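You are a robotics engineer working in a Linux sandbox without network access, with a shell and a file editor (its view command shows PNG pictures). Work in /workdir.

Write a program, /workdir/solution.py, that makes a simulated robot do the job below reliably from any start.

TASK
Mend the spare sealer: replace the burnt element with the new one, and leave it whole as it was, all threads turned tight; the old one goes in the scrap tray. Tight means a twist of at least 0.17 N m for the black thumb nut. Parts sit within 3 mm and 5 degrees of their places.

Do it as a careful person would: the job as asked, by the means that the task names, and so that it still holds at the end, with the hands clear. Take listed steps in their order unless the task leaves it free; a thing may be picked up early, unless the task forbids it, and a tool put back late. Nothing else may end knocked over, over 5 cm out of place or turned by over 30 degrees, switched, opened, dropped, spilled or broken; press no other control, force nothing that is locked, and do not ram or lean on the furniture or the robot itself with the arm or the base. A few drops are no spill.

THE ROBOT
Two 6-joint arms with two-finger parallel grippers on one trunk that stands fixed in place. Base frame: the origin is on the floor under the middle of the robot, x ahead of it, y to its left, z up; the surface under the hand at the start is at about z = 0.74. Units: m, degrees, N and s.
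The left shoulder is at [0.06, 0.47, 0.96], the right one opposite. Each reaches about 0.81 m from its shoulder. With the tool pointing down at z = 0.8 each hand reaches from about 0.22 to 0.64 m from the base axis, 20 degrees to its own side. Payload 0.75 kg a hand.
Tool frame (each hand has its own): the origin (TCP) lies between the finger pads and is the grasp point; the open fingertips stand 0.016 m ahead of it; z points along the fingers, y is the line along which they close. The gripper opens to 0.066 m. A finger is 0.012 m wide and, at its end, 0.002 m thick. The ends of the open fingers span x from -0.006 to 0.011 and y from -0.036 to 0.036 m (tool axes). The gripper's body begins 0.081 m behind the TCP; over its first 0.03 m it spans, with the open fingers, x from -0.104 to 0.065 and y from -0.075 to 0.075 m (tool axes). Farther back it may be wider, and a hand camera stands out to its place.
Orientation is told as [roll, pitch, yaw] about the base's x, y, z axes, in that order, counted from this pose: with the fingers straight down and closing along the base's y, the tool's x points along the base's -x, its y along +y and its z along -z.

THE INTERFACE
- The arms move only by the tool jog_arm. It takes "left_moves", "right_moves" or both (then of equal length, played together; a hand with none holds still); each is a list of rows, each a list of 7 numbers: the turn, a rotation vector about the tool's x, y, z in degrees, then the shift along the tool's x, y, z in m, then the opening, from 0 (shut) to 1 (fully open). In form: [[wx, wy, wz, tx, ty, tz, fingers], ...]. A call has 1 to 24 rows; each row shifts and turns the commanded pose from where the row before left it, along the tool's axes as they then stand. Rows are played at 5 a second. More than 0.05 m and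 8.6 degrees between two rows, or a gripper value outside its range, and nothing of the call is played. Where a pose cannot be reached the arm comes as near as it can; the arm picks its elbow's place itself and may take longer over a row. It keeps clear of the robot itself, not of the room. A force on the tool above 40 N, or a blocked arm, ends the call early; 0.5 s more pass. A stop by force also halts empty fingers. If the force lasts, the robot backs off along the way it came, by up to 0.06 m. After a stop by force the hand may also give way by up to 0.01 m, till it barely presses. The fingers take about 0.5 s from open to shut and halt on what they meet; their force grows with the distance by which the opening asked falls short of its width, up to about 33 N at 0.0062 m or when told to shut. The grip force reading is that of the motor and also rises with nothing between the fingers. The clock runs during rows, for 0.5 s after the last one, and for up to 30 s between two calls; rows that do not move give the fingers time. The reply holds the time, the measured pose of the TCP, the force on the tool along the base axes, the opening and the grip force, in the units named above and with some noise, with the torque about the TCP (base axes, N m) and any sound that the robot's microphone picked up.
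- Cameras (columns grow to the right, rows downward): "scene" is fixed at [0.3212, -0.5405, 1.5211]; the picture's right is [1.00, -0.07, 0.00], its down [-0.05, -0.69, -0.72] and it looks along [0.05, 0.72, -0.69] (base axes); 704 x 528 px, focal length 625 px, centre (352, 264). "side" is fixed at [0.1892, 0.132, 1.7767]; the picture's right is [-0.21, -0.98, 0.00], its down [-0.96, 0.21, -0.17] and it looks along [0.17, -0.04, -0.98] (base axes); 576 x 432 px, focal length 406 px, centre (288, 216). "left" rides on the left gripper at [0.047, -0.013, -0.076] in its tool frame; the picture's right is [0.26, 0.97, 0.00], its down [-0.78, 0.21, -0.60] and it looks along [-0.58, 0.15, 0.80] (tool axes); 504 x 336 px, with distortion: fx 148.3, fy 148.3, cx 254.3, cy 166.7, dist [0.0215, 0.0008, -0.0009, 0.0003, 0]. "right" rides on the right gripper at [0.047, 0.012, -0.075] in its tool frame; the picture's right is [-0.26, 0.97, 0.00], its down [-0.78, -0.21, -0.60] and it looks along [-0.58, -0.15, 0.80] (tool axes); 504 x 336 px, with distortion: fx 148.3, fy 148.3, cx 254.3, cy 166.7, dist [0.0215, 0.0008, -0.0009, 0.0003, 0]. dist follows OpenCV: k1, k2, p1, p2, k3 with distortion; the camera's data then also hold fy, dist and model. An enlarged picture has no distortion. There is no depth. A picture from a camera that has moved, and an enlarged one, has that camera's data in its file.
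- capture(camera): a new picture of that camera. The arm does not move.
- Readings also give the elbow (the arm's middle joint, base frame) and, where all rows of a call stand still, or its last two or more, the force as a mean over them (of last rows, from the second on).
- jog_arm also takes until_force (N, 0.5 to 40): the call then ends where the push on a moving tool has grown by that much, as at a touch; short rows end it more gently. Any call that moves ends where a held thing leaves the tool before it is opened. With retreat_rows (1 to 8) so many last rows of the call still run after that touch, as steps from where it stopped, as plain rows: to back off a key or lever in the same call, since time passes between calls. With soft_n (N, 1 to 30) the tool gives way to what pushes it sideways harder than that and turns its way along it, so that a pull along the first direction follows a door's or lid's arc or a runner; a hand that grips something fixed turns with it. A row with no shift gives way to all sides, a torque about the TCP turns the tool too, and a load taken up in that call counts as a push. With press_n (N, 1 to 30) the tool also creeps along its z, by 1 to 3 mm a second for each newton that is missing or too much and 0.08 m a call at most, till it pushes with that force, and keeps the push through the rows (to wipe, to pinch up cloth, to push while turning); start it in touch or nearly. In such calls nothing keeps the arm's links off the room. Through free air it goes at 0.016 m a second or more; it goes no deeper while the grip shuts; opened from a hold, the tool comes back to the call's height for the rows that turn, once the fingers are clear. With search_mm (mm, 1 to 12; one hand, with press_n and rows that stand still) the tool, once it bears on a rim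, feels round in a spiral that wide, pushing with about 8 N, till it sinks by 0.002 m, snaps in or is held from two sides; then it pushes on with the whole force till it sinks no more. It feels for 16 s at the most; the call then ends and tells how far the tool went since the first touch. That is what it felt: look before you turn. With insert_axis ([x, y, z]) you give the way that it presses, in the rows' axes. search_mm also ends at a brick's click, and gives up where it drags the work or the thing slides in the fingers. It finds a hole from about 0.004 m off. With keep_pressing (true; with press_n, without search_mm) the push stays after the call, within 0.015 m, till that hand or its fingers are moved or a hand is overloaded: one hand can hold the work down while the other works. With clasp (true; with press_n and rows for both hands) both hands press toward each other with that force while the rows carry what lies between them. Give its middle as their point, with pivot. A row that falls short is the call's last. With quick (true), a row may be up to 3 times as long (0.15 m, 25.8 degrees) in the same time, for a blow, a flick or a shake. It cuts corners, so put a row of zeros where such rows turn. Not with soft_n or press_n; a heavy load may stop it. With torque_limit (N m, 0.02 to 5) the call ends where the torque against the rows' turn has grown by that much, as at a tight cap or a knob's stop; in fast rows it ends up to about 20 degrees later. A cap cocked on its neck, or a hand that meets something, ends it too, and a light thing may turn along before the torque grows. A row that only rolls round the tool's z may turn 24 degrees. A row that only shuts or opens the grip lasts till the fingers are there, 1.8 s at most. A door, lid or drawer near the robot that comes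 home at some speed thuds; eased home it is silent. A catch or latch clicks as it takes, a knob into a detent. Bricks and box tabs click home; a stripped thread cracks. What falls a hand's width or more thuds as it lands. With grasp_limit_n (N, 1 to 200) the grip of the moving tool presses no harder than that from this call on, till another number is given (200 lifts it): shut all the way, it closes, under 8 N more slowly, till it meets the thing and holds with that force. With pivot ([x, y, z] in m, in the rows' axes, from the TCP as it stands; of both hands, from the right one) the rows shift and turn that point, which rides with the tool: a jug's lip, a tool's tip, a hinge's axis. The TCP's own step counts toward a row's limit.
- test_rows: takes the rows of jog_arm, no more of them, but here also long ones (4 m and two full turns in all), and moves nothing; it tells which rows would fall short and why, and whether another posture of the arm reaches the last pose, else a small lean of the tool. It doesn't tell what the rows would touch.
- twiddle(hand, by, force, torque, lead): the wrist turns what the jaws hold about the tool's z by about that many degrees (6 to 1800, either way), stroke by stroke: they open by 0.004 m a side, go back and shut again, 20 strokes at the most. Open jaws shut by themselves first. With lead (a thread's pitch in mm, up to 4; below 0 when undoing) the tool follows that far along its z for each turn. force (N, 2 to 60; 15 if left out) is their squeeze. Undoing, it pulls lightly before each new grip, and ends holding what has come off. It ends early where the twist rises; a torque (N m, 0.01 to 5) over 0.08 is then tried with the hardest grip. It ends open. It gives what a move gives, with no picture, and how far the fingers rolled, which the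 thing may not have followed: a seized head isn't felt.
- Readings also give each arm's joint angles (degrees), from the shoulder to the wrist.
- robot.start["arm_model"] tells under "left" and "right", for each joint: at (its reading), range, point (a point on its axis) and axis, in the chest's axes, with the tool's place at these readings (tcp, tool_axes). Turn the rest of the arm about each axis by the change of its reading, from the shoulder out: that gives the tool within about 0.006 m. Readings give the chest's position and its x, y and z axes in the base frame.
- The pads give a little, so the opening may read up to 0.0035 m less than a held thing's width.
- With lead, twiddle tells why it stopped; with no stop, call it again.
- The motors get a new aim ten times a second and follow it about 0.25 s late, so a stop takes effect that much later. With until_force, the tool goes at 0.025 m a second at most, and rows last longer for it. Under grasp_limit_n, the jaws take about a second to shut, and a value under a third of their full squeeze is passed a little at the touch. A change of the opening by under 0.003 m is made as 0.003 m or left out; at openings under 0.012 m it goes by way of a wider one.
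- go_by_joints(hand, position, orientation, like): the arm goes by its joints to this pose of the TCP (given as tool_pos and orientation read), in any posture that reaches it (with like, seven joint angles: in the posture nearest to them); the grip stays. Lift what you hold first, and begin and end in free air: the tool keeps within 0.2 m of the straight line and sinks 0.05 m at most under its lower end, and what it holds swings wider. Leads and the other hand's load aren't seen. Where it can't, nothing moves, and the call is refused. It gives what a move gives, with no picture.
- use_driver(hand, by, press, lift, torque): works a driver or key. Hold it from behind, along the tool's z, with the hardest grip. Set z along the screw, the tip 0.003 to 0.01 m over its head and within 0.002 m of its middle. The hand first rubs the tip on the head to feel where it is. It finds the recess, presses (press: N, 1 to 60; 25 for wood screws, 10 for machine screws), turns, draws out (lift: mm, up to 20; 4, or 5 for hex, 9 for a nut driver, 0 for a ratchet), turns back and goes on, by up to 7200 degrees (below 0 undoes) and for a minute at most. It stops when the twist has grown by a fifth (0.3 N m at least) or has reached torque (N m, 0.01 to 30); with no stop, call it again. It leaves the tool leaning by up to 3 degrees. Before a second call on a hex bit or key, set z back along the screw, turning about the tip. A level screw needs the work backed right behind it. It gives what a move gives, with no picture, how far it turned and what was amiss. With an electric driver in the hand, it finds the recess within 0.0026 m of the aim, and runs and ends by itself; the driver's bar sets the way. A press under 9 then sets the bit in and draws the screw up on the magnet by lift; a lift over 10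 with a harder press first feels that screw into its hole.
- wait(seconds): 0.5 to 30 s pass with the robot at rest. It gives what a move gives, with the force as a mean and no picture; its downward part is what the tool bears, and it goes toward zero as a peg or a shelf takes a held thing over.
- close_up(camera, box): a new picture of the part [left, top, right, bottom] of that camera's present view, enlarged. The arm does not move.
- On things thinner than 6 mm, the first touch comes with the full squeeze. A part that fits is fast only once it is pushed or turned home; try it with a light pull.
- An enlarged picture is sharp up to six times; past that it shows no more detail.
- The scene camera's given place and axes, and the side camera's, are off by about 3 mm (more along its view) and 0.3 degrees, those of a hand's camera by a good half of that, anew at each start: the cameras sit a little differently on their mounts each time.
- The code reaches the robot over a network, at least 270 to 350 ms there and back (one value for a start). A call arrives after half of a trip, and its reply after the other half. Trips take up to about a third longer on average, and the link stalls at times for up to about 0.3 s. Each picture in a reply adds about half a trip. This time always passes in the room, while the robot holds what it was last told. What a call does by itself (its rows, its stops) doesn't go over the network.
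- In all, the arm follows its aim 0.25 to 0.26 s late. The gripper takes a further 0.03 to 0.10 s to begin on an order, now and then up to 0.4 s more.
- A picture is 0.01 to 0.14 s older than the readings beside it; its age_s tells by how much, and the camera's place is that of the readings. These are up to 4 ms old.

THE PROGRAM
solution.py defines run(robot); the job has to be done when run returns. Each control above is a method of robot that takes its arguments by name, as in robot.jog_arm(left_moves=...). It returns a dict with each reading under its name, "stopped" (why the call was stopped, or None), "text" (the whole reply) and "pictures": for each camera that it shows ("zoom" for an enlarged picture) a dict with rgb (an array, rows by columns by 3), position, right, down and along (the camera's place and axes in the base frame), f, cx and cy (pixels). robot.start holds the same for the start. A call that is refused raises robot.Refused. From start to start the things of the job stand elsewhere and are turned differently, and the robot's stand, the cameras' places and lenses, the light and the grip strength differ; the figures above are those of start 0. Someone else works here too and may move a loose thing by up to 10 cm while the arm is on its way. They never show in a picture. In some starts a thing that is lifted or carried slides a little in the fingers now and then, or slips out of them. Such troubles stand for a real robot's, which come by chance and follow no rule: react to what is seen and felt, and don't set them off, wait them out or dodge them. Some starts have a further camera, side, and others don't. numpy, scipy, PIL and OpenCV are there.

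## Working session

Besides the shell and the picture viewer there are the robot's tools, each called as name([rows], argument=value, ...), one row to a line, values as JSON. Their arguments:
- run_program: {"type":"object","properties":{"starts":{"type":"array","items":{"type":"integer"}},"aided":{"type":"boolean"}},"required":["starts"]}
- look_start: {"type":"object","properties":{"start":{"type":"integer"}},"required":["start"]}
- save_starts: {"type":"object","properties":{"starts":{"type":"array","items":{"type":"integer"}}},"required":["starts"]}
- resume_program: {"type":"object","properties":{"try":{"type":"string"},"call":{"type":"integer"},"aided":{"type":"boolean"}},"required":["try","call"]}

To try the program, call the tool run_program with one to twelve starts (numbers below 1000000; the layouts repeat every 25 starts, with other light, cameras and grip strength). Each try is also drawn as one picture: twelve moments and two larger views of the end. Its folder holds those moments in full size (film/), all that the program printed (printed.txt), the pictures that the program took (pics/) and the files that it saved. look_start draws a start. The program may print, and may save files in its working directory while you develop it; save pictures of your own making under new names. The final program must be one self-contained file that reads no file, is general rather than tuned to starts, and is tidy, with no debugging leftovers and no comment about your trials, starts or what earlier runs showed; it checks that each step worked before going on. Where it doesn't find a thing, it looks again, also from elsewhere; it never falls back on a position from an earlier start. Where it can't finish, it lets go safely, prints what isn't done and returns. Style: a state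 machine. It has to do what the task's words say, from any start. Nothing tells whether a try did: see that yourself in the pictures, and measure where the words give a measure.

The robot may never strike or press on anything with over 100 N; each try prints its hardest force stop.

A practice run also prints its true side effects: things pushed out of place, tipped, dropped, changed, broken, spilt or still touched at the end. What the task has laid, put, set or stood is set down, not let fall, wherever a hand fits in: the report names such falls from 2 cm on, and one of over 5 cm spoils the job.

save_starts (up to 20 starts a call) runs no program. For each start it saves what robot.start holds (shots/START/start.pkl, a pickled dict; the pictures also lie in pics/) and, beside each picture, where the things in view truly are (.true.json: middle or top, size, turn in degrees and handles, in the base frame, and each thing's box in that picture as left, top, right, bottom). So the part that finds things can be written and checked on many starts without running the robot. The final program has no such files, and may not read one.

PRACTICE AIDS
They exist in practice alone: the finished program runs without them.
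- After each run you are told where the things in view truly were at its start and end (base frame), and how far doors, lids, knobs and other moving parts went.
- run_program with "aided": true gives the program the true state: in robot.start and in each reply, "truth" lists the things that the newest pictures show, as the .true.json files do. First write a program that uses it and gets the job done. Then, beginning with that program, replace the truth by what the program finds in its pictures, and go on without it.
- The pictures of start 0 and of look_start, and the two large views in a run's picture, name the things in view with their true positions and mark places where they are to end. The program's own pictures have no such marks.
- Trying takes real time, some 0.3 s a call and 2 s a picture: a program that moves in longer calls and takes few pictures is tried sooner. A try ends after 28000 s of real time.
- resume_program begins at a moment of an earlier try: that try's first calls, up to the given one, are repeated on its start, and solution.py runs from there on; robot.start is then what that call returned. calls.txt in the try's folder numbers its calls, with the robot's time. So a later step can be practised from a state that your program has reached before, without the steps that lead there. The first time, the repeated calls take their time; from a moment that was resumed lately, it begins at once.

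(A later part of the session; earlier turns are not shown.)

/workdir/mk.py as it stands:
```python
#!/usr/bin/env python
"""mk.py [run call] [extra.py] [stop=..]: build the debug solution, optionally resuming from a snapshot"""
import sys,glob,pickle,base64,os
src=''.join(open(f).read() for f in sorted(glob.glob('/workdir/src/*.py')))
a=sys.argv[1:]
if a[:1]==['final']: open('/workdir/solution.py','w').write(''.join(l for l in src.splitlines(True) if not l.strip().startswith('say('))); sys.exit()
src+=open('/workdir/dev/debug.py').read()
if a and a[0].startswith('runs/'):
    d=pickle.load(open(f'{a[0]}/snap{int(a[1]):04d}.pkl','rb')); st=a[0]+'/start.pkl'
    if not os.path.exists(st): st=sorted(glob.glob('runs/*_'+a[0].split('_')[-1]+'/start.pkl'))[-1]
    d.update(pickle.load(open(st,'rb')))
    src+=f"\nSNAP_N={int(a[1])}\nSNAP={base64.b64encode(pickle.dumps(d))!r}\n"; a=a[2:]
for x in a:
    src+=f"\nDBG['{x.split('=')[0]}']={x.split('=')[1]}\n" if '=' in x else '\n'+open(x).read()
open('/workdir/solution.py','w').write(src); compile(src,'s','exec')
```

```bash
cd /workdir && cat src/g_job.py
```

```text
# ---------------------------------------------------------------- the job

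class Missing(Trouble):
    def __init__(self, thing, where="where it was"):
        super().__init__(f"the {thing.name} is not {where}")
        self.thing = thing


class Job:
    """The state machine. A state does one step and checks it, or raises Trouble; decide picks the state that follows."""

    PATIENCE = 9
    TWIST = 0.21
    LEEWAY = 42

    def __init__(self, robot):
        self.link = Link(robot)
        self.arms = [Arm(self.link, hand) for hand in HANDS]
        self.scene = scene = Scene(self.link, self.arms)
        self.room = Room(scene)
        front, rear = scene.nuts
        self.tasks = [(front, scene.rest), (rear, scene.rest), (scene.cover, scene.rest), (scene.burnt, scene.tray),
                      (scene.new, scene.sealer), (scene.cover, scene.sealer), (rear, scene.sealer), (front, scene.sealer)]
        self.arm, self.surveyed, self.uncalibrated, self.missing, self.tight = self.arms[1], False, list(self.arms), [], []
        self.troubles, self.fewest, self.stuck, self.skipped, self.drawn_from = 0, len(self.tasks), False, [], []

    def run(self):
        state = self.decide()
        while state:
            try:
                state()
                state = self.decide()
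            except Trouble as why:
                print(f"{state.__name__}: {why}")
                self.troubles, self.stuck = self.troubles + 1, state == self.back_off
                if isinstance(why, Missing):
                    self.missing[:0] = [stand for stand in (self.scene.rest, self.scene.tray) if why.thing.holder is stand] + [why.thing]
                state = self.back_off if self.troubles <= self.PATIENCE or self.skip() else None
        self.finish()

    def decide(self):
        if not self.surveyed:
            return self.survey
        if self.uncalibrated:
            return self.calibrate
        if self.missing:
            return self.search
        while self.tasks and self.is_done(*self.tasks[0]):
            self.tasks.pop(0)
        if len(self.tasks) < self.fewest:
            self.troubles, self.fewest = 0, len(self.tasks)
        if not self.tasks:
            return None
        part, goal = self.tasks[0]
        if self.arm.load:
            return self.fit if goal is self.scene.sealer else self.set_down
        if part.is_nut and self.scene.mounted(part):
            return self.tighten if goal is self.scene.sealer else self.undo
        if goal is self.scene.tray and self.scene.mounted(part) and self.room.slot().mean() > 10 and len(self.drawn_from) < 3:
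            return self.draw_up
        return self.take

    def skip(self):
        """Give up on a burnt element that is out of the sealer, so that the sealer is made whole all the same."""
        burnt = self.scene.burnt
        if not self.tasks or self.tasks[0][0] is not burnt or burnt.holder is not None:
            return False
        self.skipped, self.tasks = [(burnt, self.scene.tray)], [task for task in self.tasks if task[0] is not burnt]
        self.missing, self.troubles = [thing for thing in self.missing if thing not in self.skipped[0]], 0
        return True

    def is_done(self, part, goal):
        return part.holder is goal and (part in self.tight or not (part.is_nut and goal is self.scene.sealer))

    # ------------------------------------------------------------ pieces of the states

    def use(self, arm):
        if arm is not self.arm:
            self.room.travel(self.arm, self.arm.home)
            self.arm = arm

    def look(self, thing):
        if not self.scene.watch(self.arm, thing):
            raise Missing(self.scene.sealer if self.scene.mounted(thing) and not self.scene.sealer.seen else thing)

    def rise(self, pace=10):
        here = self.arm.pose_at(self.arm.aim)
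        if self.room.lowest(self.arm, here) < TRAVEL_HEIGHT - 3 * MM:
            self.arm.move(self.room.above(self.arm, here), pace=pace)

    def close_in(self, thing, aim, height, opening):
        """Come from above to height mm over the tool pose aim(), which follows what is seen of the thing on the way."""
        arm, room, planned = self.arm, self.room, aim()
        room.travel(arm, room.standoff(arm, room.above(arm, planned), opening, self.troubles), opening)
        self.look(thing)
        if gap(planned, aim()) > 20 * MM:
            raise Trouble(f"the {thing.name} has moved")
        low = shift(z=height * MM) @ aim()
        room.travel(arm, room.above(arm, low))
        if self.room.lowest(arm, low) < TRAVEL_HEIGHT:
            arm.move(low)
        self.look(thing)

    def seize(self, part):
        self.arm.grip(0)
        if abs(self.arm.width + 0.7 - 2 * part.box[1, 1]) > 3:
            raise Missing(part, "between the fingers")

    def lift(self, part, held):
        """Raise the part, whose pose in the tool frame is held, and see that neither end hangs down on a stud."""
        arm = self.arm
        arm.load, part.holder, part.local = part, arm, shift(y=-held[1, 3]) @ held
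        self.rise(pace=3)
        self.scene.fit_load(arm, arm.look(apply(part.pose, part.marks)))
        self.rise(pace=3)

    def release(self, holder):
        """Let go of the load, rise, and see where it has come to lie."""
        part, self.arm.load = self.arm.load, None
        part.put(levelled(part.pose, TABLE + self.scene.level(part, holder) * MM), holder)
        self.arm.grip(gape(part) - 4)
        self.rise()
        self.look(part)
        if self.scene.support(part) is not holder:
            raise Missing(part, f"lying right on the {holder.name}")

    def prepare_turning(self, nut, way, suits=lambda arm, lean: True):
        """Choose a hand and its strokes (way 1 undoes), and bring it to the start of the first: lean, yaws."""
        options = sorted([(*each, arm) for arm in self.arms for each in self.room.strokes(arm, nut)], key=lambda each: -each[0])
        choice = next((each for each in varied(options, self.troubles) if suits(each[3], each[1])), None)
        if choice is None:
            raise Trouble(f"no hand can turn the {nut.name}")
        _, lean, yaws, arm = choice
        yaws = yaws[::way]
        self.use(arm)
        self.close_in(nut, lambda: nut_grasp(nut.pose[:3, 3], yaws[-1], lean), 18, gape(nut))
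        arm.move(*[nut_grasp(nut.pose[:3, 3] + 18 * MM * EZ, yaw, lean) for yaw in yaws[::-1]], pace=20)
        self.look(nut)
        arm.settle(nut_grasp(nut.pose[:3, 3] + 15 * MM * EZ, yaws[0], lean), within=1.5)
        arm.move(nut_grasp(nut.pose[:3, 3], yaws[0], lean), pace=5)
        return lean, yaws

    def stroke(self, nut, lean, yaws, pull, **options):
        """Grip the nut and turn it, pulling up by pull mm (or pressing): whether it went all the way, and by how many mm the hand rose."""
        arm = self.arm
        self.look(nut)
        poses = [nut_grasp(nut.pose[:3, 3] + z * MM * EZ, yaw, lean) for yaw, z in zip(yaws, np.linspace(0, pull, len(yaws)))]
        arm.settle(poses[0], within=1.2)
        self.seize(nut)
        before = arm.pose[2, 3]
        self.scene.bearings.doubt(2, 1)
        return arm.move(*poses[1:], pace=20, free=False, **options), (arm.pose[2, 3] - before) / MM

    def tug(self, height):
        """Tell the hand to rise by this many mm; returns by how many what it holds has let it."""
        before = self.arm.pose[2, 3]
        self.arm.move(shift(z=height * MM) @ self.arm.pose_at(self.arm.aim), pace=3, free=False)
        return (self.arm.pose[2, 3] - before) / MM

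    def swing_back(self, nut, lean, yaws):
        """Open and go back to the start of the stroke; returns the turns that it has made."""
        reached = np.argmax(np.cos(yaws - heading(self.arm.pose)))
        poses = [nut_grasp(nut.pose[:3, 3], yaw, lean) for yaw in yaws[reached::-1]]
        self.arm.move(poses[0], opening=gape(nut), hold=2, free=False)
        self.arm.move(*poses[1:] or poses, pace=20)
        return abs(yaws[reached] - yaws[0]) / (2 * np.pi)

    # ------------------------------------------------------------ the states

    def survey(self):
        """Find the things roughly in the fixed cameras (on a second try in the hands' too), and draw the hands back."""
        scene = self.scene
        views = scene.fixed_views() + [view for arm in self.arms if self.troubles for view in arm.look()]
        for arm in self.arms:
            arm.anchor()
            _, y, z = arm.pose[:3, 3]
            arm.move(pointing_down(np.array([0.25, y, min(z + 0.02, 1.12)]), np.pi), pace=25)
        scene.sealer.put(flat(0.45, 0, -np.pi / 2))
        for thing, beside in ((scene.sealer, scene.sealer), (scene.rest, scene.sealer), (scene.tray, scene.sealer), (scene.new, scene.rest)):
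            found = scene.candidates(thing, views, beside.pose, 0.08 if thing is scene.new else 0.28, 40)
            if thing is scene.sealer and not found:
                raise Trouble("no camera shows the sealer")
            thing.put(found[0] if found else beside.pose)
        scene.bearings.begin(scene.sealer.pose)
        scene.new.put(scene.new.pose, scene.rest)
        self.surveyed, self.missing = True, [scene.tray, scene.rest, scene.new]

    def calibrate(self):
        """Find where a hand's camera sits, and by the sight of the sealer where the hand truly is."""
        arm, sealer = self.uncalibrated[0], self.scene.sealer
        self.use(arm)
        for T in self.room.vantages(arm, apply(sealer.pose, (0.02, 0, 0.05)), 0.25):
            self.room.travel(arm, T)
            if arm.fit_mount() and self.scene.search(arm, sealer, sealer.pose):
                self.uncalibrated.pop(0)
                return
        raise Trouble(f"the {arm.hand} hand's camera shows no sealer")

    def search(self):
        """Look for a missing thing from above its last place, then where the fixed cameras suggest."""
        thing, scene, arm = self.missing[0], self.scene, self.arm
        last = thing.pose
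        thing.put(last)
        if thing is scene.sealer:
            scene.bearings.doubt(15, 4)

        def places():
            yield last
            self.room.travel(arm, arm.home)
            yield from apart(scene.candidates(thing, scene.fixed_views(), last, 0.25, 90), 0.05)[:3]
            yield from [shift(x, y) @ last for x, y in ((0, 0.1), (0, -0.1), (0.1, 0), (-0.08, 0))]

        for T in places():
            for vantage in varied(list(self.room.vantages(arm, T[:3, 3], 0.22)), self.troubles)[:1]:
                self.room.travel(arm, vantage, OPENING)
            if scene.search(arm, thing, T):
                self.missing.pop(0)
                return
        raise Trouble(f"the {thing.name} is not to be found")

    def undo(self):
        nut, goal = self.tasks[0]
        lean, yaws = self.prepare_turning(
            nut, 1, lambda arm, lean: self.room.spot(arm, nut, nut_grasp(np.zeros(3), 0, lean), goal, nut.pose) is not None)
        turns = 0
        while turns < 10:
            nearly_off = turns > 4.2 or nut.local[2, 3] > (NUT_SEAT + 3) * MM
            _, rose = self.stroke(nut, lean, yaws, 5 * nearly_off)
            if nearly_off and rose > 2.5:
                if self.tug(6) > 1.5:
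                    self.lift(nut, inv(nut_grasp(np.zeros(3), 0, lean)))
                    return
                self.arm.move(nut_grasp(nut.pose[:3, 3], yaws[-1], lean), pace=4, free=False)
            turns += self.swing_back(nut, lean, yaws)
        raise Trouble(f"the {nut.name} does not come off")

    def draw_up(self):
        """Close the slot between the sealer and the tray, where the fingers could not reach a fallen element."""
        tray, sealer, width = self.scene.tray, self.scene.sealer, self.room.slot().mean()
        self.drawn_from.append(tray.pose)
        leeway = self.LEEWAY - gap(tray.pose, self.drawn_from[0]) / MM
        pull = leeway > max(5, width - 15) and pick(self.room.pulls(self.arms, leeway))
        if not pull:
            return
        _, arm, first, last = pull
        inside = inv(tray.pose) @ sealer.pose @ first
        self.use(arm)
        self.close_in(tray, lambda: tray.pose @ inside, 50, 50)
        arm.grip(0)
        arm.move(tray.pose @ inside, pace=6)
        self.missing.append(tray)
        arm.move(sealer.pose @ last, pace=3, free=False)
        self.rise()

    def take(self):
        part, goal = self.tasks[0]
        way = pick(self.room.ways(self.arms, part, goal, self.troubles))
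        if way is None:
            raise Trouble(f"no hand can bring the {part.name} to the {goal.name}")
        _, arm, hold, T = way
        part.put(T, part.holder)
        self.use(arm)
        self.close_in(part, lambda: part.pose @ hold, 18, gape(part))
        arm.settle(shift(z=14 * MM) @ part.pose @ hold, within=1.5)
        arm.move(part.pose @ hold, pace=4)
        arm.settle(part.pose @ hold, tries=2)
        self.seize(part)
        held = inv(arm.pose) @ part.pose
        if self.tug(10) < 5.5:
            raise Missing(part, "free to be lifted")
        self.lift(part, held)

    def destination(self):
        """A function that gives the tool pose at which the load lies on a free spot of the task's goal."""
        part, goal = self.tasks[0]
        spot = self.room.spot(self.arm, part, inv(part.local), goal, part.pose)
        if spot is None:
            raise Trouble(f"the {self.arm.hand} hand cannot bring the {part.name} to the {goal.name}")
        return lambda z=0: shift(z=z * MM) @ goal.pose @ spot[1] @ inv(part.local)

    def set_down(self):
        (part, goal), arm = self.tasks[0], self.arm
        aim = self.destination()
        self.close_in(goal, aim, 30, arm.width)
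        arm.settle(aim(22), within=2)
        arm.move(aim(-1), pace=4, free=False)
        self.release(goal)

    def fit(self):
        """Lower the load onto its studs."""
        part, arm, scene = self.arm.load, self.arm, self.scene
        aim = self.destination()
        hover = STUD_TOP + 5 - part.seat[2, 3] / MM - (7.5 if part is scene.cover else 0)
        depth = THREAD * part.is_nut
        self.close_in(scene.sealer, aim, hover + 3, arm.width)
        for _ in range(5):
            arm.settle(aim(hover), apply(part.local, part.marks), within=0.6)
            self.look(scene.sealer)
            say('hover', scene.misfit(part))
            if part.seen and scene.misfit(part)[0] < 1.0:
                break
        if not part.seen or scene.misfit(part)[0] > 2.5:
            raise Trouble(f"the {part.name} could not be lined up with its studs")
        low = aim(depth - 2)
        for radius in np.array([0, 1.2, 2.4]) * MM:
            circle = [shift(radius * np.cos(a), radius * np.sin(a)) @ low for a in np.arange(8 * (radius > 0)) * np.pi / 4]
            arm.move(*circle, low, pace=2, free=False)
            self.look(scene.sealer)
            aside, high = scene.misfit(part)
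            say('fit', aside, high)
            if aside > 6 or not depth + 2.5 < high < depth + 10:
                break
        if aside > 6 or high > (depth + 3 if part.is_nut else 10):
            raise Trouble(f"the {part.name} did not go onto its studs")
        self.release(scene.sealer)
        say('fitted', scene.misfit(part))

    def tighten(self):
        """Run the nut down until its twist stops two strokes in a row, then turn on until the fingers slip over a flute."""
        nut = self.tasks[0][0]
        lean, yaws = self.prepare_turning(nut, -1)
        turns = stalls = 0
        while stalls < 2:
            if turns > 7.5:
                raise Trouble(f"the {nut.name} does not come tight")
            free, _ = self.stroke(nut, lean, yaws, -3, torque_limit=self.TWIST)
            say('tighten', f'{turns:.2f} {free} z {nut.local[2, 3] / MM:.2f} roll {self.arm.reading("wrist_torque") @ self.arm.pose[:3, 2]:.3f}', self.arm.reading('wrist_torque'), self.arm.width)
            stalls = 0 if free else stalls + 1
            turns += self.swing_back(nut, lean, yaws)
        if self.scene.misfit(nut)[1] > 3.5 and turns < 5:
            self.tasks.insert(0, (nut, self.scene.rest))
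            raise Trouble(f"the {nut.name} binds above its seat")
        self.stroke(nut, lean, yaws[:7], -1)
        self.swing_back(nut, lean, yaws[:7])
        self.rise()
        self.tight.append(nut)

    def back_off(self):
        """After trouble: note what has slipped out, let go of what is stuck or not being carried, and rise.

        A load that keeps giving trouble is put back, to be taken anew.
        """
        arm, part = self.arm, self.arm.load
        detour = part, self.scene.sealer if part is self.scene.burnt else self.scene.rest
        if part and (self.stuck or arm.width < 2 * part.box[1, 1] - 5):
            part.put(levelled(part.pose, self.scene.floor(part.pose[:3, 3])))
            arm.load = None
            self.missing.insert(0, part)
        elif part and self.troubles % 3 == 0 and self.tasks[0] != detour:
            self.tasks.insert(0, detour)
        if not arm.load:
            arm.grip(max(arm.opening, min(OPENING, arm.width + 10)))
        if self.surveyed:
            self.rise(pace=5)

    def finish(self):
        """Put down what is still held, take the hand away and tell how things stand."""
        arm, undone = self.arm, self.skipped + self.tasks
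        try:
            if arm.load:
                drop = self.room.lowest(arm, arm.pose) - self.scene.floor(arm.load.pose[:3, 3]) - 12 * MM
                arm.move(shift(z=-max(drop, 0)) @ arm.pose, pace=4, free=False)
                arm.load = None
            arm.grip(min(OPENING, arm.width + 10))
            if self.surveyed:
                self.rise()
                self.room.travel(arm, arm.home)
        except Trouble as why:
            print(f"finish: {why}")
        for part, goal in undone:
            print(f"Not done: {part.name} to the {goal.name}")
        if not undone:
            print("Done: the new element is in, the cover is on, both nuts are tight and the old element is in the tray.")


def run(robot):
    Job(robot).run()
```

```bash
cd /workdir && cat dev/twist.py && cp -r src bak/src_ctx9 && ./mk.py dev/twist.py && grep -n "yaws\[:7\]" solution.py
```

```text
def EXPERIMENT(job):
    job.run()
    if job.tasks: return
    out = []
    for nut in job.scene.nuts:
        lean, yaws = job.prepare_turning(nut, -1); a = job.arm
        mid = len(yaws) // 2
        a.move(*[nut_grasp(nut.pose[:3, 3], y, lean) for y in yaws[:mid + 1]], pace=20); job.look(nut)
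        at = lambda d: nut_grasp(nut.pose[:3, 3], yaws[mid] + d * DEG, lean)
        def note(tag, d, see=True):
            yaw = None
            if see:
                a.view((150, 90, 350, 223)); yaw = min(truth('nut'), key=lambda t: np.linalg.norm(t['centre'] - nut.pose[:3, 3]))['yaw']
            out.append((nut.name, tag, d, lean / DEG, a.joints[5] / DEG, float(a.reading('wrist_torque') @ a.chain.pose(a.joints)[:3, 2]), yaw)); say('twist', *out[-1])
        for d in (-3, -6, -9): a.move(at(d), free=False); note('open', d, False)
        a.settle(at(-9), within=0.7); a.grip(0); note('shut', -9)
        for d in range(-10, -40, -1):
            a.move(at(d), free=False); note('on', d)
            if abs(out[-1][5]) > 0.8 or abs((out[-1][6] - [o for o in out if o[1] == 'shut'][-1][6] + 180) % 360 - 180) > 5: break
        a.grip(gape(nut)); job.rise()
    pickle.dump(out, open('twist.pkl', 'wb'))
1589:        self.stroke(nut, lean, yaws[:7], -1)
1590:        self.swing_back(nut, lean, yaws[:7])
```

run_program(starts=[82,83,84,85,86,87], aided=true)

```text
start 82: the program ran to its end; ended at 1870 s after 1074 calls; force stops 0; side effects: none; picture: runs/029_start82/film.png
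truly, at the start (base frame, m): spare sealer middle [0.468, 0.073, 0.796], turned -89.0 degrees; new element middle [0.304, 0.1, 0.758], turned -92.0 degrees; jaw cover middle [0.468, 0.048, 0.802], turned -89.0 degrees; black thumb nut middle [0.467, 0.148, 0.814], turned -89.0 degrees; black thumb nut middle [0.47, -0.052, 0.814], turned -89.0 degrees; burnt element middle [0.468, 0.048, 0.802], turned -89.0 degrees; scrap tray top [0.586, 0.046, 0.744], turned -91.0 degrees; spare sealer arm middle [0.465, 0.274, 0.985], turned to 115.0 degrees (shut 0.0, open 115.0); strip rest middle [0.348, 0.099, 0.748], turned -92.0 degrees; folded red t-shirt middle [0.461, -0.229, 0.771], turned -89.0 degrees; folded grey t-shirt middle [0.458, -0.226, 0.75], turned -92.0 degrees; scrap tray middle [0.586, 0.046, 0.753], turned -91.0 degrees; yellow t-shirt middle [0.379, -0.468, 0.77], its own corners (two of the hem, then the upper outer ends) [[0.302, -0.446, 0.742], [0.368, -0.496, 0.744], [0.366, -0.553, 0.741], [0.325, -0.378, 0.741]], the middle of its top edge [0.477, -0.493, 0.749], 17% lying open
truly, at the end (base frame, m): spare sealer middle [0.468, 0.074, 0.796], turned -89.0 degrees; new element middle [0.469, 0.048, 0.802], turned -88.0 degrees; jaw cover middle [0.468, 0.049, 0.802], turned -88.0 degrees; black thumb nut middle [0.466, 0.149, 0.814], turned -83.0 degrees; black thumb nut middle [0.471, -0.051, 0.814], turned -50.0 degrees; burnt element middle [0.558, 0.06, 0.746], turned -90.0 degrees; scrap tray top [0.548, 0.047, 0.744], turned -86.0 degrees; strip rest middle [0.349, 0.099, 0.748], turned -92.0 degrees; scrap tray middle [0.548, 0.047, 0.753], turned -86.0 degrees; spare sealer arm middle [0.463, 0.274, 0.985], turned to 115.0 degrees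 (shut 0.0, open 115.0); yellow t-shirt middle [0.379, -0.468, 0.77], its own corners (two of the hem, then the upper outer ends) [[0.302, -0.446, 0.742], [0.368, -0.496, 0.744], [0.366, -0.553, 0.741], [0.325, -0.378, 0.741]], the middle of its top edge [0.477, -0.493, 0.749], 17% lying open; sealer leaflet middle [0.798, 0.06, 0.873], turned -88.0 degrees; folded grey t-shirt middle [0.458, -0.226, 0.75], turned -92.0 degrees; folded red t-shirt middle [0.461, -0.229, 0.771], turned -89.0 degrees
truly, parts that move: spare sealer arm turns from 0 (shut) to 115 (open) degrees: 115 at the start, 115 to 115 on the way, 115 at the end
Done: the new element is in, the cover is on, both nuts are tight and the old element is in the tray.

start 83: the program ran to its end; ended at 905 s after 507 calls; force stops 0; side effects: none; picture: runs/029_start83/film.png
truly, at the start (base frame, m): spare sealer middle [0.429, 0.115, 0.796], turned -78.0 degrees; new element middle [0.267, 0.06, 0.758], turned -81.0 degrees; jaw cover middle [0.434, 0.09, 0.802], turned -78.0 degrees; black thumb nut middle [0.414, 0.188, 0.814], turned -78.0 degrees; black thumb nut middle [0.454, -0.007, 0.814], turned -78.0 degrees; scrap tray top [0.549, 0.117, 0.744], turned -77.0 degrees; spare sealer arm middle [0.388, 0.312, 0.985], turned to 115.0 degrees (shut 0.0, open 115.0); strip rest middle [0.31, 0.066, 0.748], turned -81.0 degrees; folded red t-shirt middle [0.494, -0.18, 0.771], turned -75.0 degrees; folded grey t-shirt middle [0.491, -0.177, 0.75], turned -78.0 degrees; scrap tray middle [0.549, 0.117, 0.753], turned -77.0 degrees
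truly, at the end (base frame, m): spare sealer middle [0.429, 0.115, 0.796], turned -78.0 degrees; new element middle [0.435, 0.09, 0.802], turned -78.0 degrees; jaw cover middle [0.434, 0.09, 0.802], turned -78.0 degrees; black thumb nut middle [0.33, 0.09, 0.752], turned -34.0 degrees; black thumb nut middle [0.308, 0.046, 0.752], turned -55.0 degrees; burnt element middle [0.515, 0.102, 0.746], turned -79.0 degrees; scrap tray top [0.509, 0.108, 0.744], turned -79.0 degrees; spare sealer arm middle [0.388, 0.312, 0.985], turned to 115.0 degrees (shut 0.0, open 115.0); yellow t-shirt middle [0.473, -0.432, 0.77], its own corners (two of the hem, then the upper outer ends) [[0.393, -0.429, 0.742], [0.469, -0.462, 0.744], [0.481, -0.518, 0.741], [0.399, -0.358, 0.741]], the middle of its top edge [0.575, -0.433, 0.749], 17% lying open
truly, parts that move: spare sealer arm turns from 0 (shut) to 115 (open) degrees: 115 at the start, 115 to 115 on the way, 115 at the end
Not done: rear nut to the sealer

start 84: the program ran to its end; ended at 1934 s after 1006 calls; force stops 0; side effects: none; picture: runs/029_start84/film.png
truly, at the start (base frame, m): spare sealer middle [0.48, 0.148, 0.796], turned -79.0 degrees; new element middle [0.305, 0.113, 0.758], turned -69.0 degrees; jaw cover middle [0.485, 0.124, 0.802], turned -79.0 degrees; black thumb nut middle [0.466, 0.222, 0.814], turned -79.0 degrees; black thumb nut middle [0.505, 0.026, 0.814], turned -79.0 degrees; scrap tray top [0.592, 0.149, 0.744], turned -76.0 degrees; spare sealer arm middle [0.441, 0.345, 0.985], turned to 115.0 degrees (shut 0.0, open 115.0); strip rest middle [0.346, 0.129, 0.748], turned -69.0 degrees; folded red t-shirt middle [0.542, -0.149, 0.771], turned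 -74.0 degrees; folded grey t-shirt middle [0.538, -0.146, 0.75], turned -77.0 degrees; scrap tray middle [0.592, 0.149, 0.753], turned -76.0 degrees
truly, at the end (base frame, m): spare sealer middle [0.479, 0.148, 0.796], turned -79.0 degrees; new element middle [0.484, 0.124, 0.802], turned -79.0 degrees; jaw cover middle [0.484, 0.123, 0.802], turned -79.0 degrees; black thumb nut middle [0.465, 0.221, 0.814], turned -49.0 degrees; black thumb nut middle [0.502, 0.025, 0.814], turned 85.0 degrees; burnt element middle [0.566, 0.136, 0.746], turned -74.0 degrees; scrap tray top [0.558, 0.142, 0.744], turned -79.0 degrees; scrap tray middle [0.558, 0.142, 0.753], turned -79.0 degrees; strip rest middle [0.347, 0.129, 0.748], turned -69.0 degrees; spare sealer arm middle [0.441, 0.345, 0.985], turned to 115.0 degrees (shut 0.0, open 115.0); sealer leaflet middle [0.8, 0.111, 0.873], turned -68.0 degrees; folded grey t-shirt middle [0.538, -0.146, 0.75], turned -77.0 degrees; folded red t-shirt middle [0.542, -0.149, 0.771], turned -74.0 degrees; yellow t-shirt middle [0.524, -0.4, 0.77], its own corners (two of the hem, then the upper outer ends) [[0.444, -0.399, 0.742], [0.521, -0.43, 0.744], [0.534, -0.486, 0.741], [0.449, -0.327, 0.741]], the middle of its top edge [0.626, -0.4, 0.749], 17% lying open
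truly, parts that move: spare sealer arm turns from 0 (shut) to 115 (open) degrees: 115 at the start, 115 to 115 on the way, 115 at the end
Done: the new element is in, the cover is on, both nuts are tight and the old element is in the tray.

start 85: the program ran to its end; ended at 1846 s after 998 calls; force stops 0; side effects: none; picture: runs/029_start85/film.png
truly, at the start (base frame, m): spare sealer middle [0.464, 0.118, 0.796], turned -75.0 degrees; new element middle [0.277, 0.149, 0.758], turned -88.0 degrees; jaw cover middle [0.471, 0.094, 0.802], turned -75.0 degrees; black thumb nut middle [0.445, 0.191, 0.814], turned -75.0 degrees; black thumb nut middle [0.497, -0.002, 0.814], turned -75.0 degrees; scrap tray top [0.585, 0.123, 0.744], turned -76.0 degrees; spare sealer arm middle [0.412, 0.312, 0.985], turned to 115.0 degrees (shut 0.0, open 115.0); strip rest middle [0.321, 0.151, 0.748], turned -88.0 degrees; folded red t-shirt middle [0.534, -0.175, 0.771], turned -75.0 degrees; folded grey t-shirt middle [0.53, -0.172, 0.75], turned -77.0 degrees; scrap tray middle [0.585, 0.123, 0.753], turned -76.0 degrees
truly, at the end (base frame, m): spare sealer middle [0.462, 0.118, 0.796], turned -76.0 degrees; new element middle [0.469, 0.093, 0.802], turned -76.0 degrees; jaw cover middle [0.469, 0.093, 0.802], turned -76.0 degrees; black thumb nut middle [0.444, 0.19, 0.814], turned -57.0 degrees; black thumb nut middle [0.494, -0.003, 0.814], turned 163.0 degrees; burnt element middle [0.547, 0.113, 0.746], turned -77.0 degrees; scrap tray top [0.547, 0.115, 0.744], turned -74.0 degrees; scrap tray middle [0.547, 0.115, 0.753], turned -74.0 degrees; strip rest middle [0.321, 0.151, 0.748], turned -88.0 degrees; spare sealer arm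 middle [0.413, 0.312, 0.985], turned to 115.0 degrees (shut 0.0, open 115.0); sealer leaflet middle [0.761, 0.17, 0.873], turned -85.0 degrees; folded grey t-shirt middle [0.53, -0.172, 0.75], turned -77.0 degrees; folded red t-shirt middle [0.534, -0.175, 0.771], turned -75.0 degrees; yellow t-shirt middle [0.515, -0.426, 0.77], its own corners (two of the hem, then the upper outer ends) [[0.435, -0.425, 0.742], [0.511, -0.456, 0.744], [0.524, -0.512, 0.741], [0.44, -0.353, 0.741]], the middle of its top edge [0.617, -0.426, 0.749], 17% lying open
truly, parts that move: spare sealer arm turns from 0 (shut) to 115 (open) degrees: 115 at the start, 115 to 115 on the way, 115 at the end
Done: the new element is in, the cover is on, both nuts are tight and the old element is in the tray.

start 86: the program ran to its end; ended at 1029 s after 610 calls; force stops 0; side effects: none; picture: runs/029_start86/film.png
truly, at the start (base frame, m): spare sealer middle [0.467, -0.069, 0.796], turned -91.0 degrees; new element middle [0.288, -0.046, 0.758], turned -97.0 degrees; jaw cover middle [0.467, -0.094, 0.802], turned -91.0 degrees; black thumb nut middle [0.468, 0.006, 0.814], turned -91.0 degrees; black thumb nut middle [0.465, -0.194, 0.814], turned -91.0 degrees; scrap tray top [0.589, -0.103, 0.744], turned -94.0 degrees; spare sealer arm middle [0.471, 0.132, 0.985], turned to 115.0 degrees (shut 0.0, open 115.0); strip rest middle [0.332, -0.051, 0.748], turned -97.0 degrees; folded red t-shirt middle [0.446, -0.369, 0.771], turned -93.0 degrees; folded grey t-shirt middle [0.443, -0.365, 0.75], turned -96.0 degrees; scrap tray middle [0.589, -0.103, 0.753], turned -94.0 degrees; yellow t-shirt middle [0.348, -0.602, 0.77], its own corners (two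 of the hem, then the upper outer ends) [[0.273, -0.575, 0.742], [0.335, -0.629, 0.744], [0.33, -0.686, 0.741], [0.3, -0.509, 0.741]], the middle of its top edge [0.444, -0.634, 0.749], 17% lying open
truly, at the end (base frame, m): spare sealer middle [0.467, -0.07, 0.796], turned -91.0 degrees; new element middle [0.466, -0.094, 0.802], turned -91.0 degrees; jaw cover middle [0.467, -0.094, 0.802], turned -91.0 degrees; black thumb nut middle [0.315, -0.029, 0.752], turned -108.0 degrees; black thumb nut middle [0.325, -0.071, 0.752], turned -42.0 degrees; burnt element middle [0.552, -0.102, 0.746], turned -91.0 degrees; scrap tray top [0.548, -0.1, 0.744], turned -90.0 degrees; yellow t-shirt middle [0.348, -0.602, 0.77], its own corners (two of the hem, then the upper outer ends) [[0.273, -0.575, 0.742], [0.335, -0.629, 0.744], [0.33, -0.686, 0.741], [0.3, -0.509, 0.741]], the middle of its top edge [0.444, -0.634, 0.749], 17% lying open; folded red t-shirt middle [0.446, -0.369, 0.771], turned -93.0 degrees; folded grey t-shirt middle [0.443, -0.365, 0.75], turned -96.0 degrees
truly, parts that move: spare sealer arm turns from 0 (shut) to 115 (open) degrees: 115 at the start, 115 to 115 on the way, 115 at the end
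Not done: rear nut to the sealer

start 87: the program ran to its end; ended at 1899 s after 1072 calls; force stops 0; side effects: none; picture: runs/029_start87/film.png
truly, at the start (base frame, m): spare sealer middle [0.478, -0.098, 0.796], turned -99.0 degrees; new element middle [0.311, -0.044, 0.758], turned -99.0 degrees; jaw cover middle [0.474, -0.122, 0.802], turned -99.0 degrees; black thumb nut middle [0.489, -0.024, 0.814], turned -99.0 degrees; black thumb nut middle [0.459, -0.221, 0.814], turned -99.0 degrees; scrap tray top [0.592, -0.139, 0.744], turned -100.0 degrees; spare sealer arm middle [0.508, 0.101, 0.985], turned to 115.0 degrees (shut 0.0, open 115.0); strip rest middle [0.355, -0.05, 0.748], turned -99.0 degrees; folded red t-shirt middle [0.423, -0.39, 0.771], turned -99.0 degrees; folded grey t-shirt middle [0.421, -0.386, 0.75], turned -101.0 degrees; scrap tray middle [0.592, -0.139, 0.753], turned -100.0 degrees
truly, at the end (base frame, m): spare sealer middle [0.475, -0.099, 0.796], turned -100.0 degrees; new element middle [0.471, -0.123, 0.802], turned -100.0 degrees; jaw cover middle [0.47, -0.123, 0.802], turned -100.0 degrees; black thumb nut middle [0.487, -0.025, 0.814], turned 157.0 degrees; black thumb nut middle [0.454, -0.222, 0.814], turned -115.0 degrees; burnt element middle [0.553, -0.128, 0.746], turned -100.0 degrees; scrap tray top [0.552, -0.134, 0.744], turned -100.0 degrees; scrap tray middle [0.552, -0.134, 0.753], turned -100.0 degrees; strip rest middle [0.355, -0.05, 0.748], turned -99.0 degrees; spare sealer arm middle [0.508, 0.099, 0.985], turned to 115.0 degrees (shut 0.0, open 115.0); sealer leaflet middle [0.786, -0.159, 0.873], turned -109.0 degrees; folded grey t-shirt middle [0.421, -0.386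, 0.75], turned -101.0 degrees; folded red t-shirt middle [0.423, -0.39, 0.771], turned -99.0 degrees
truly, parts that move: spare sealer arm turns from 0 (shut) to 115 (open) degrees: 115 at the start, 115 to 115 on the way, 115 at the end
Done: the new element is in, the cover is on, both nuts are tight and the old element is in the tray.
```

```bash
cd /workdir; cat dev/tt.sh; dev/tt.sh 029; for s in 83 86; do echo == $s; cat runs/029_start$s/printed.txt | tail -20; ls runs/029_start$s | head -30; done
```

```text
#!/bin/bash
for d in runs/$1_start*; do echo "== ${d##*start}: $(grep -E 'TROUBLE|Traceback' $d/dbg.txt | sed 's/TROUBLE //; s/the commanded pose is now the measured one//; s/the //g; s/is not where it was/?/' | cut -c1-80 | head -12 | tr '\n' '|')"; done
== 82: [737] front nut did not go onto its studs|[765] front nut ?|
== 83: [489] rear nut ?|[497] no hand can bring rear nut to sealer|[498] no hand can bring rear nut to sealer|[499] no hand can bring rear nut to sealer|[500] no hand can bring rear nut to sealer|[501] no hand can bring rear nut to sealer|[502] no hand can bring rear nut to sealer|[503] no hand can bring rear nut to sealer|[504] no hand can bring rear nut to sealer|[505] no hand can bring rear nut to sealer|
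== 84: [490] sealer ?|
== 85: 
== 86: [591] rear nut ?|[599] no hand can bring rear nut to sealer|[600] no hand can bring rear nut to sealer|[601] no hand can bring rear nut to sealer|[602] no hand can bring rear nut to sealer|[603] no hand can bring rear nut to sealer|[604] no hand can bring rear nut to sealer|[605] no hand can bring rear nut to sealer|[606] no hand can bring rear nut to sealer|[607] no hand can bring rear nut to sealer|
== 87: 
== 83
Not done: rear nut to the sealer
calls.txt
dbg.txt
film
film.png
fit0015_sealer.jpg
fit0025_sealer.jpg
fit0027_scrap.jpg
fit0027_sealer.jpg
fit0029_sealer.jpg
fit0029_strip.jpg
fit0031_new.jpg
fit0031_sealer.jpg
fit0032_new.jpg
fit0032_sealer.jpg
fit0036_front.jpg
fit0036_scrap.jpg
fit0036_sealer.jpg
fit0039_front.jpg
fit0039_sealer.jpg
fit0042_front.jpg
fit0042_sealer.jpg
fit0046_front.jpg
fit0046_sealer.jpg
fit0053_front.jpg
fit0053_sealer.jpg
fit0059_front.jpg
fit0059_sealer.jpg
fit0065_front.jpg
fit0065_sealer.jpg
fit0071_front.jpg
== 86
Not done: rear nut to the sealer
calls.txt
dbg.txt
film
film.png
fit0015_sealer.jpg
fit0025_sealer.jpg
fit0027_scrap.jpg
fit0027_sealer.jpg
fit0029_sealer.jpg
fit0029_strip.jpg
fit0031_new.jpg
fit0031_sealer.jpg
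fit0032_new.jpg
fit0032_scrap.jpg
fit0032_sealer.jpg
fit0036_front.jpg
fit0036_sealer.jpg
fit0039_front.jpg
fit0039_sealer.jpg
fit0043_front.jpg
fit0043_sealer.jpg
fit0048_front.jpg
fit0048_sealer.jpg
fit0056_front.jpg
fit0056_sealer.jpg
fit0064_front.jpg
fit0064_sealer.jpg
fit0072_front.jpg
fit0072_sealer.jpg
fit0080_front.jpg
```

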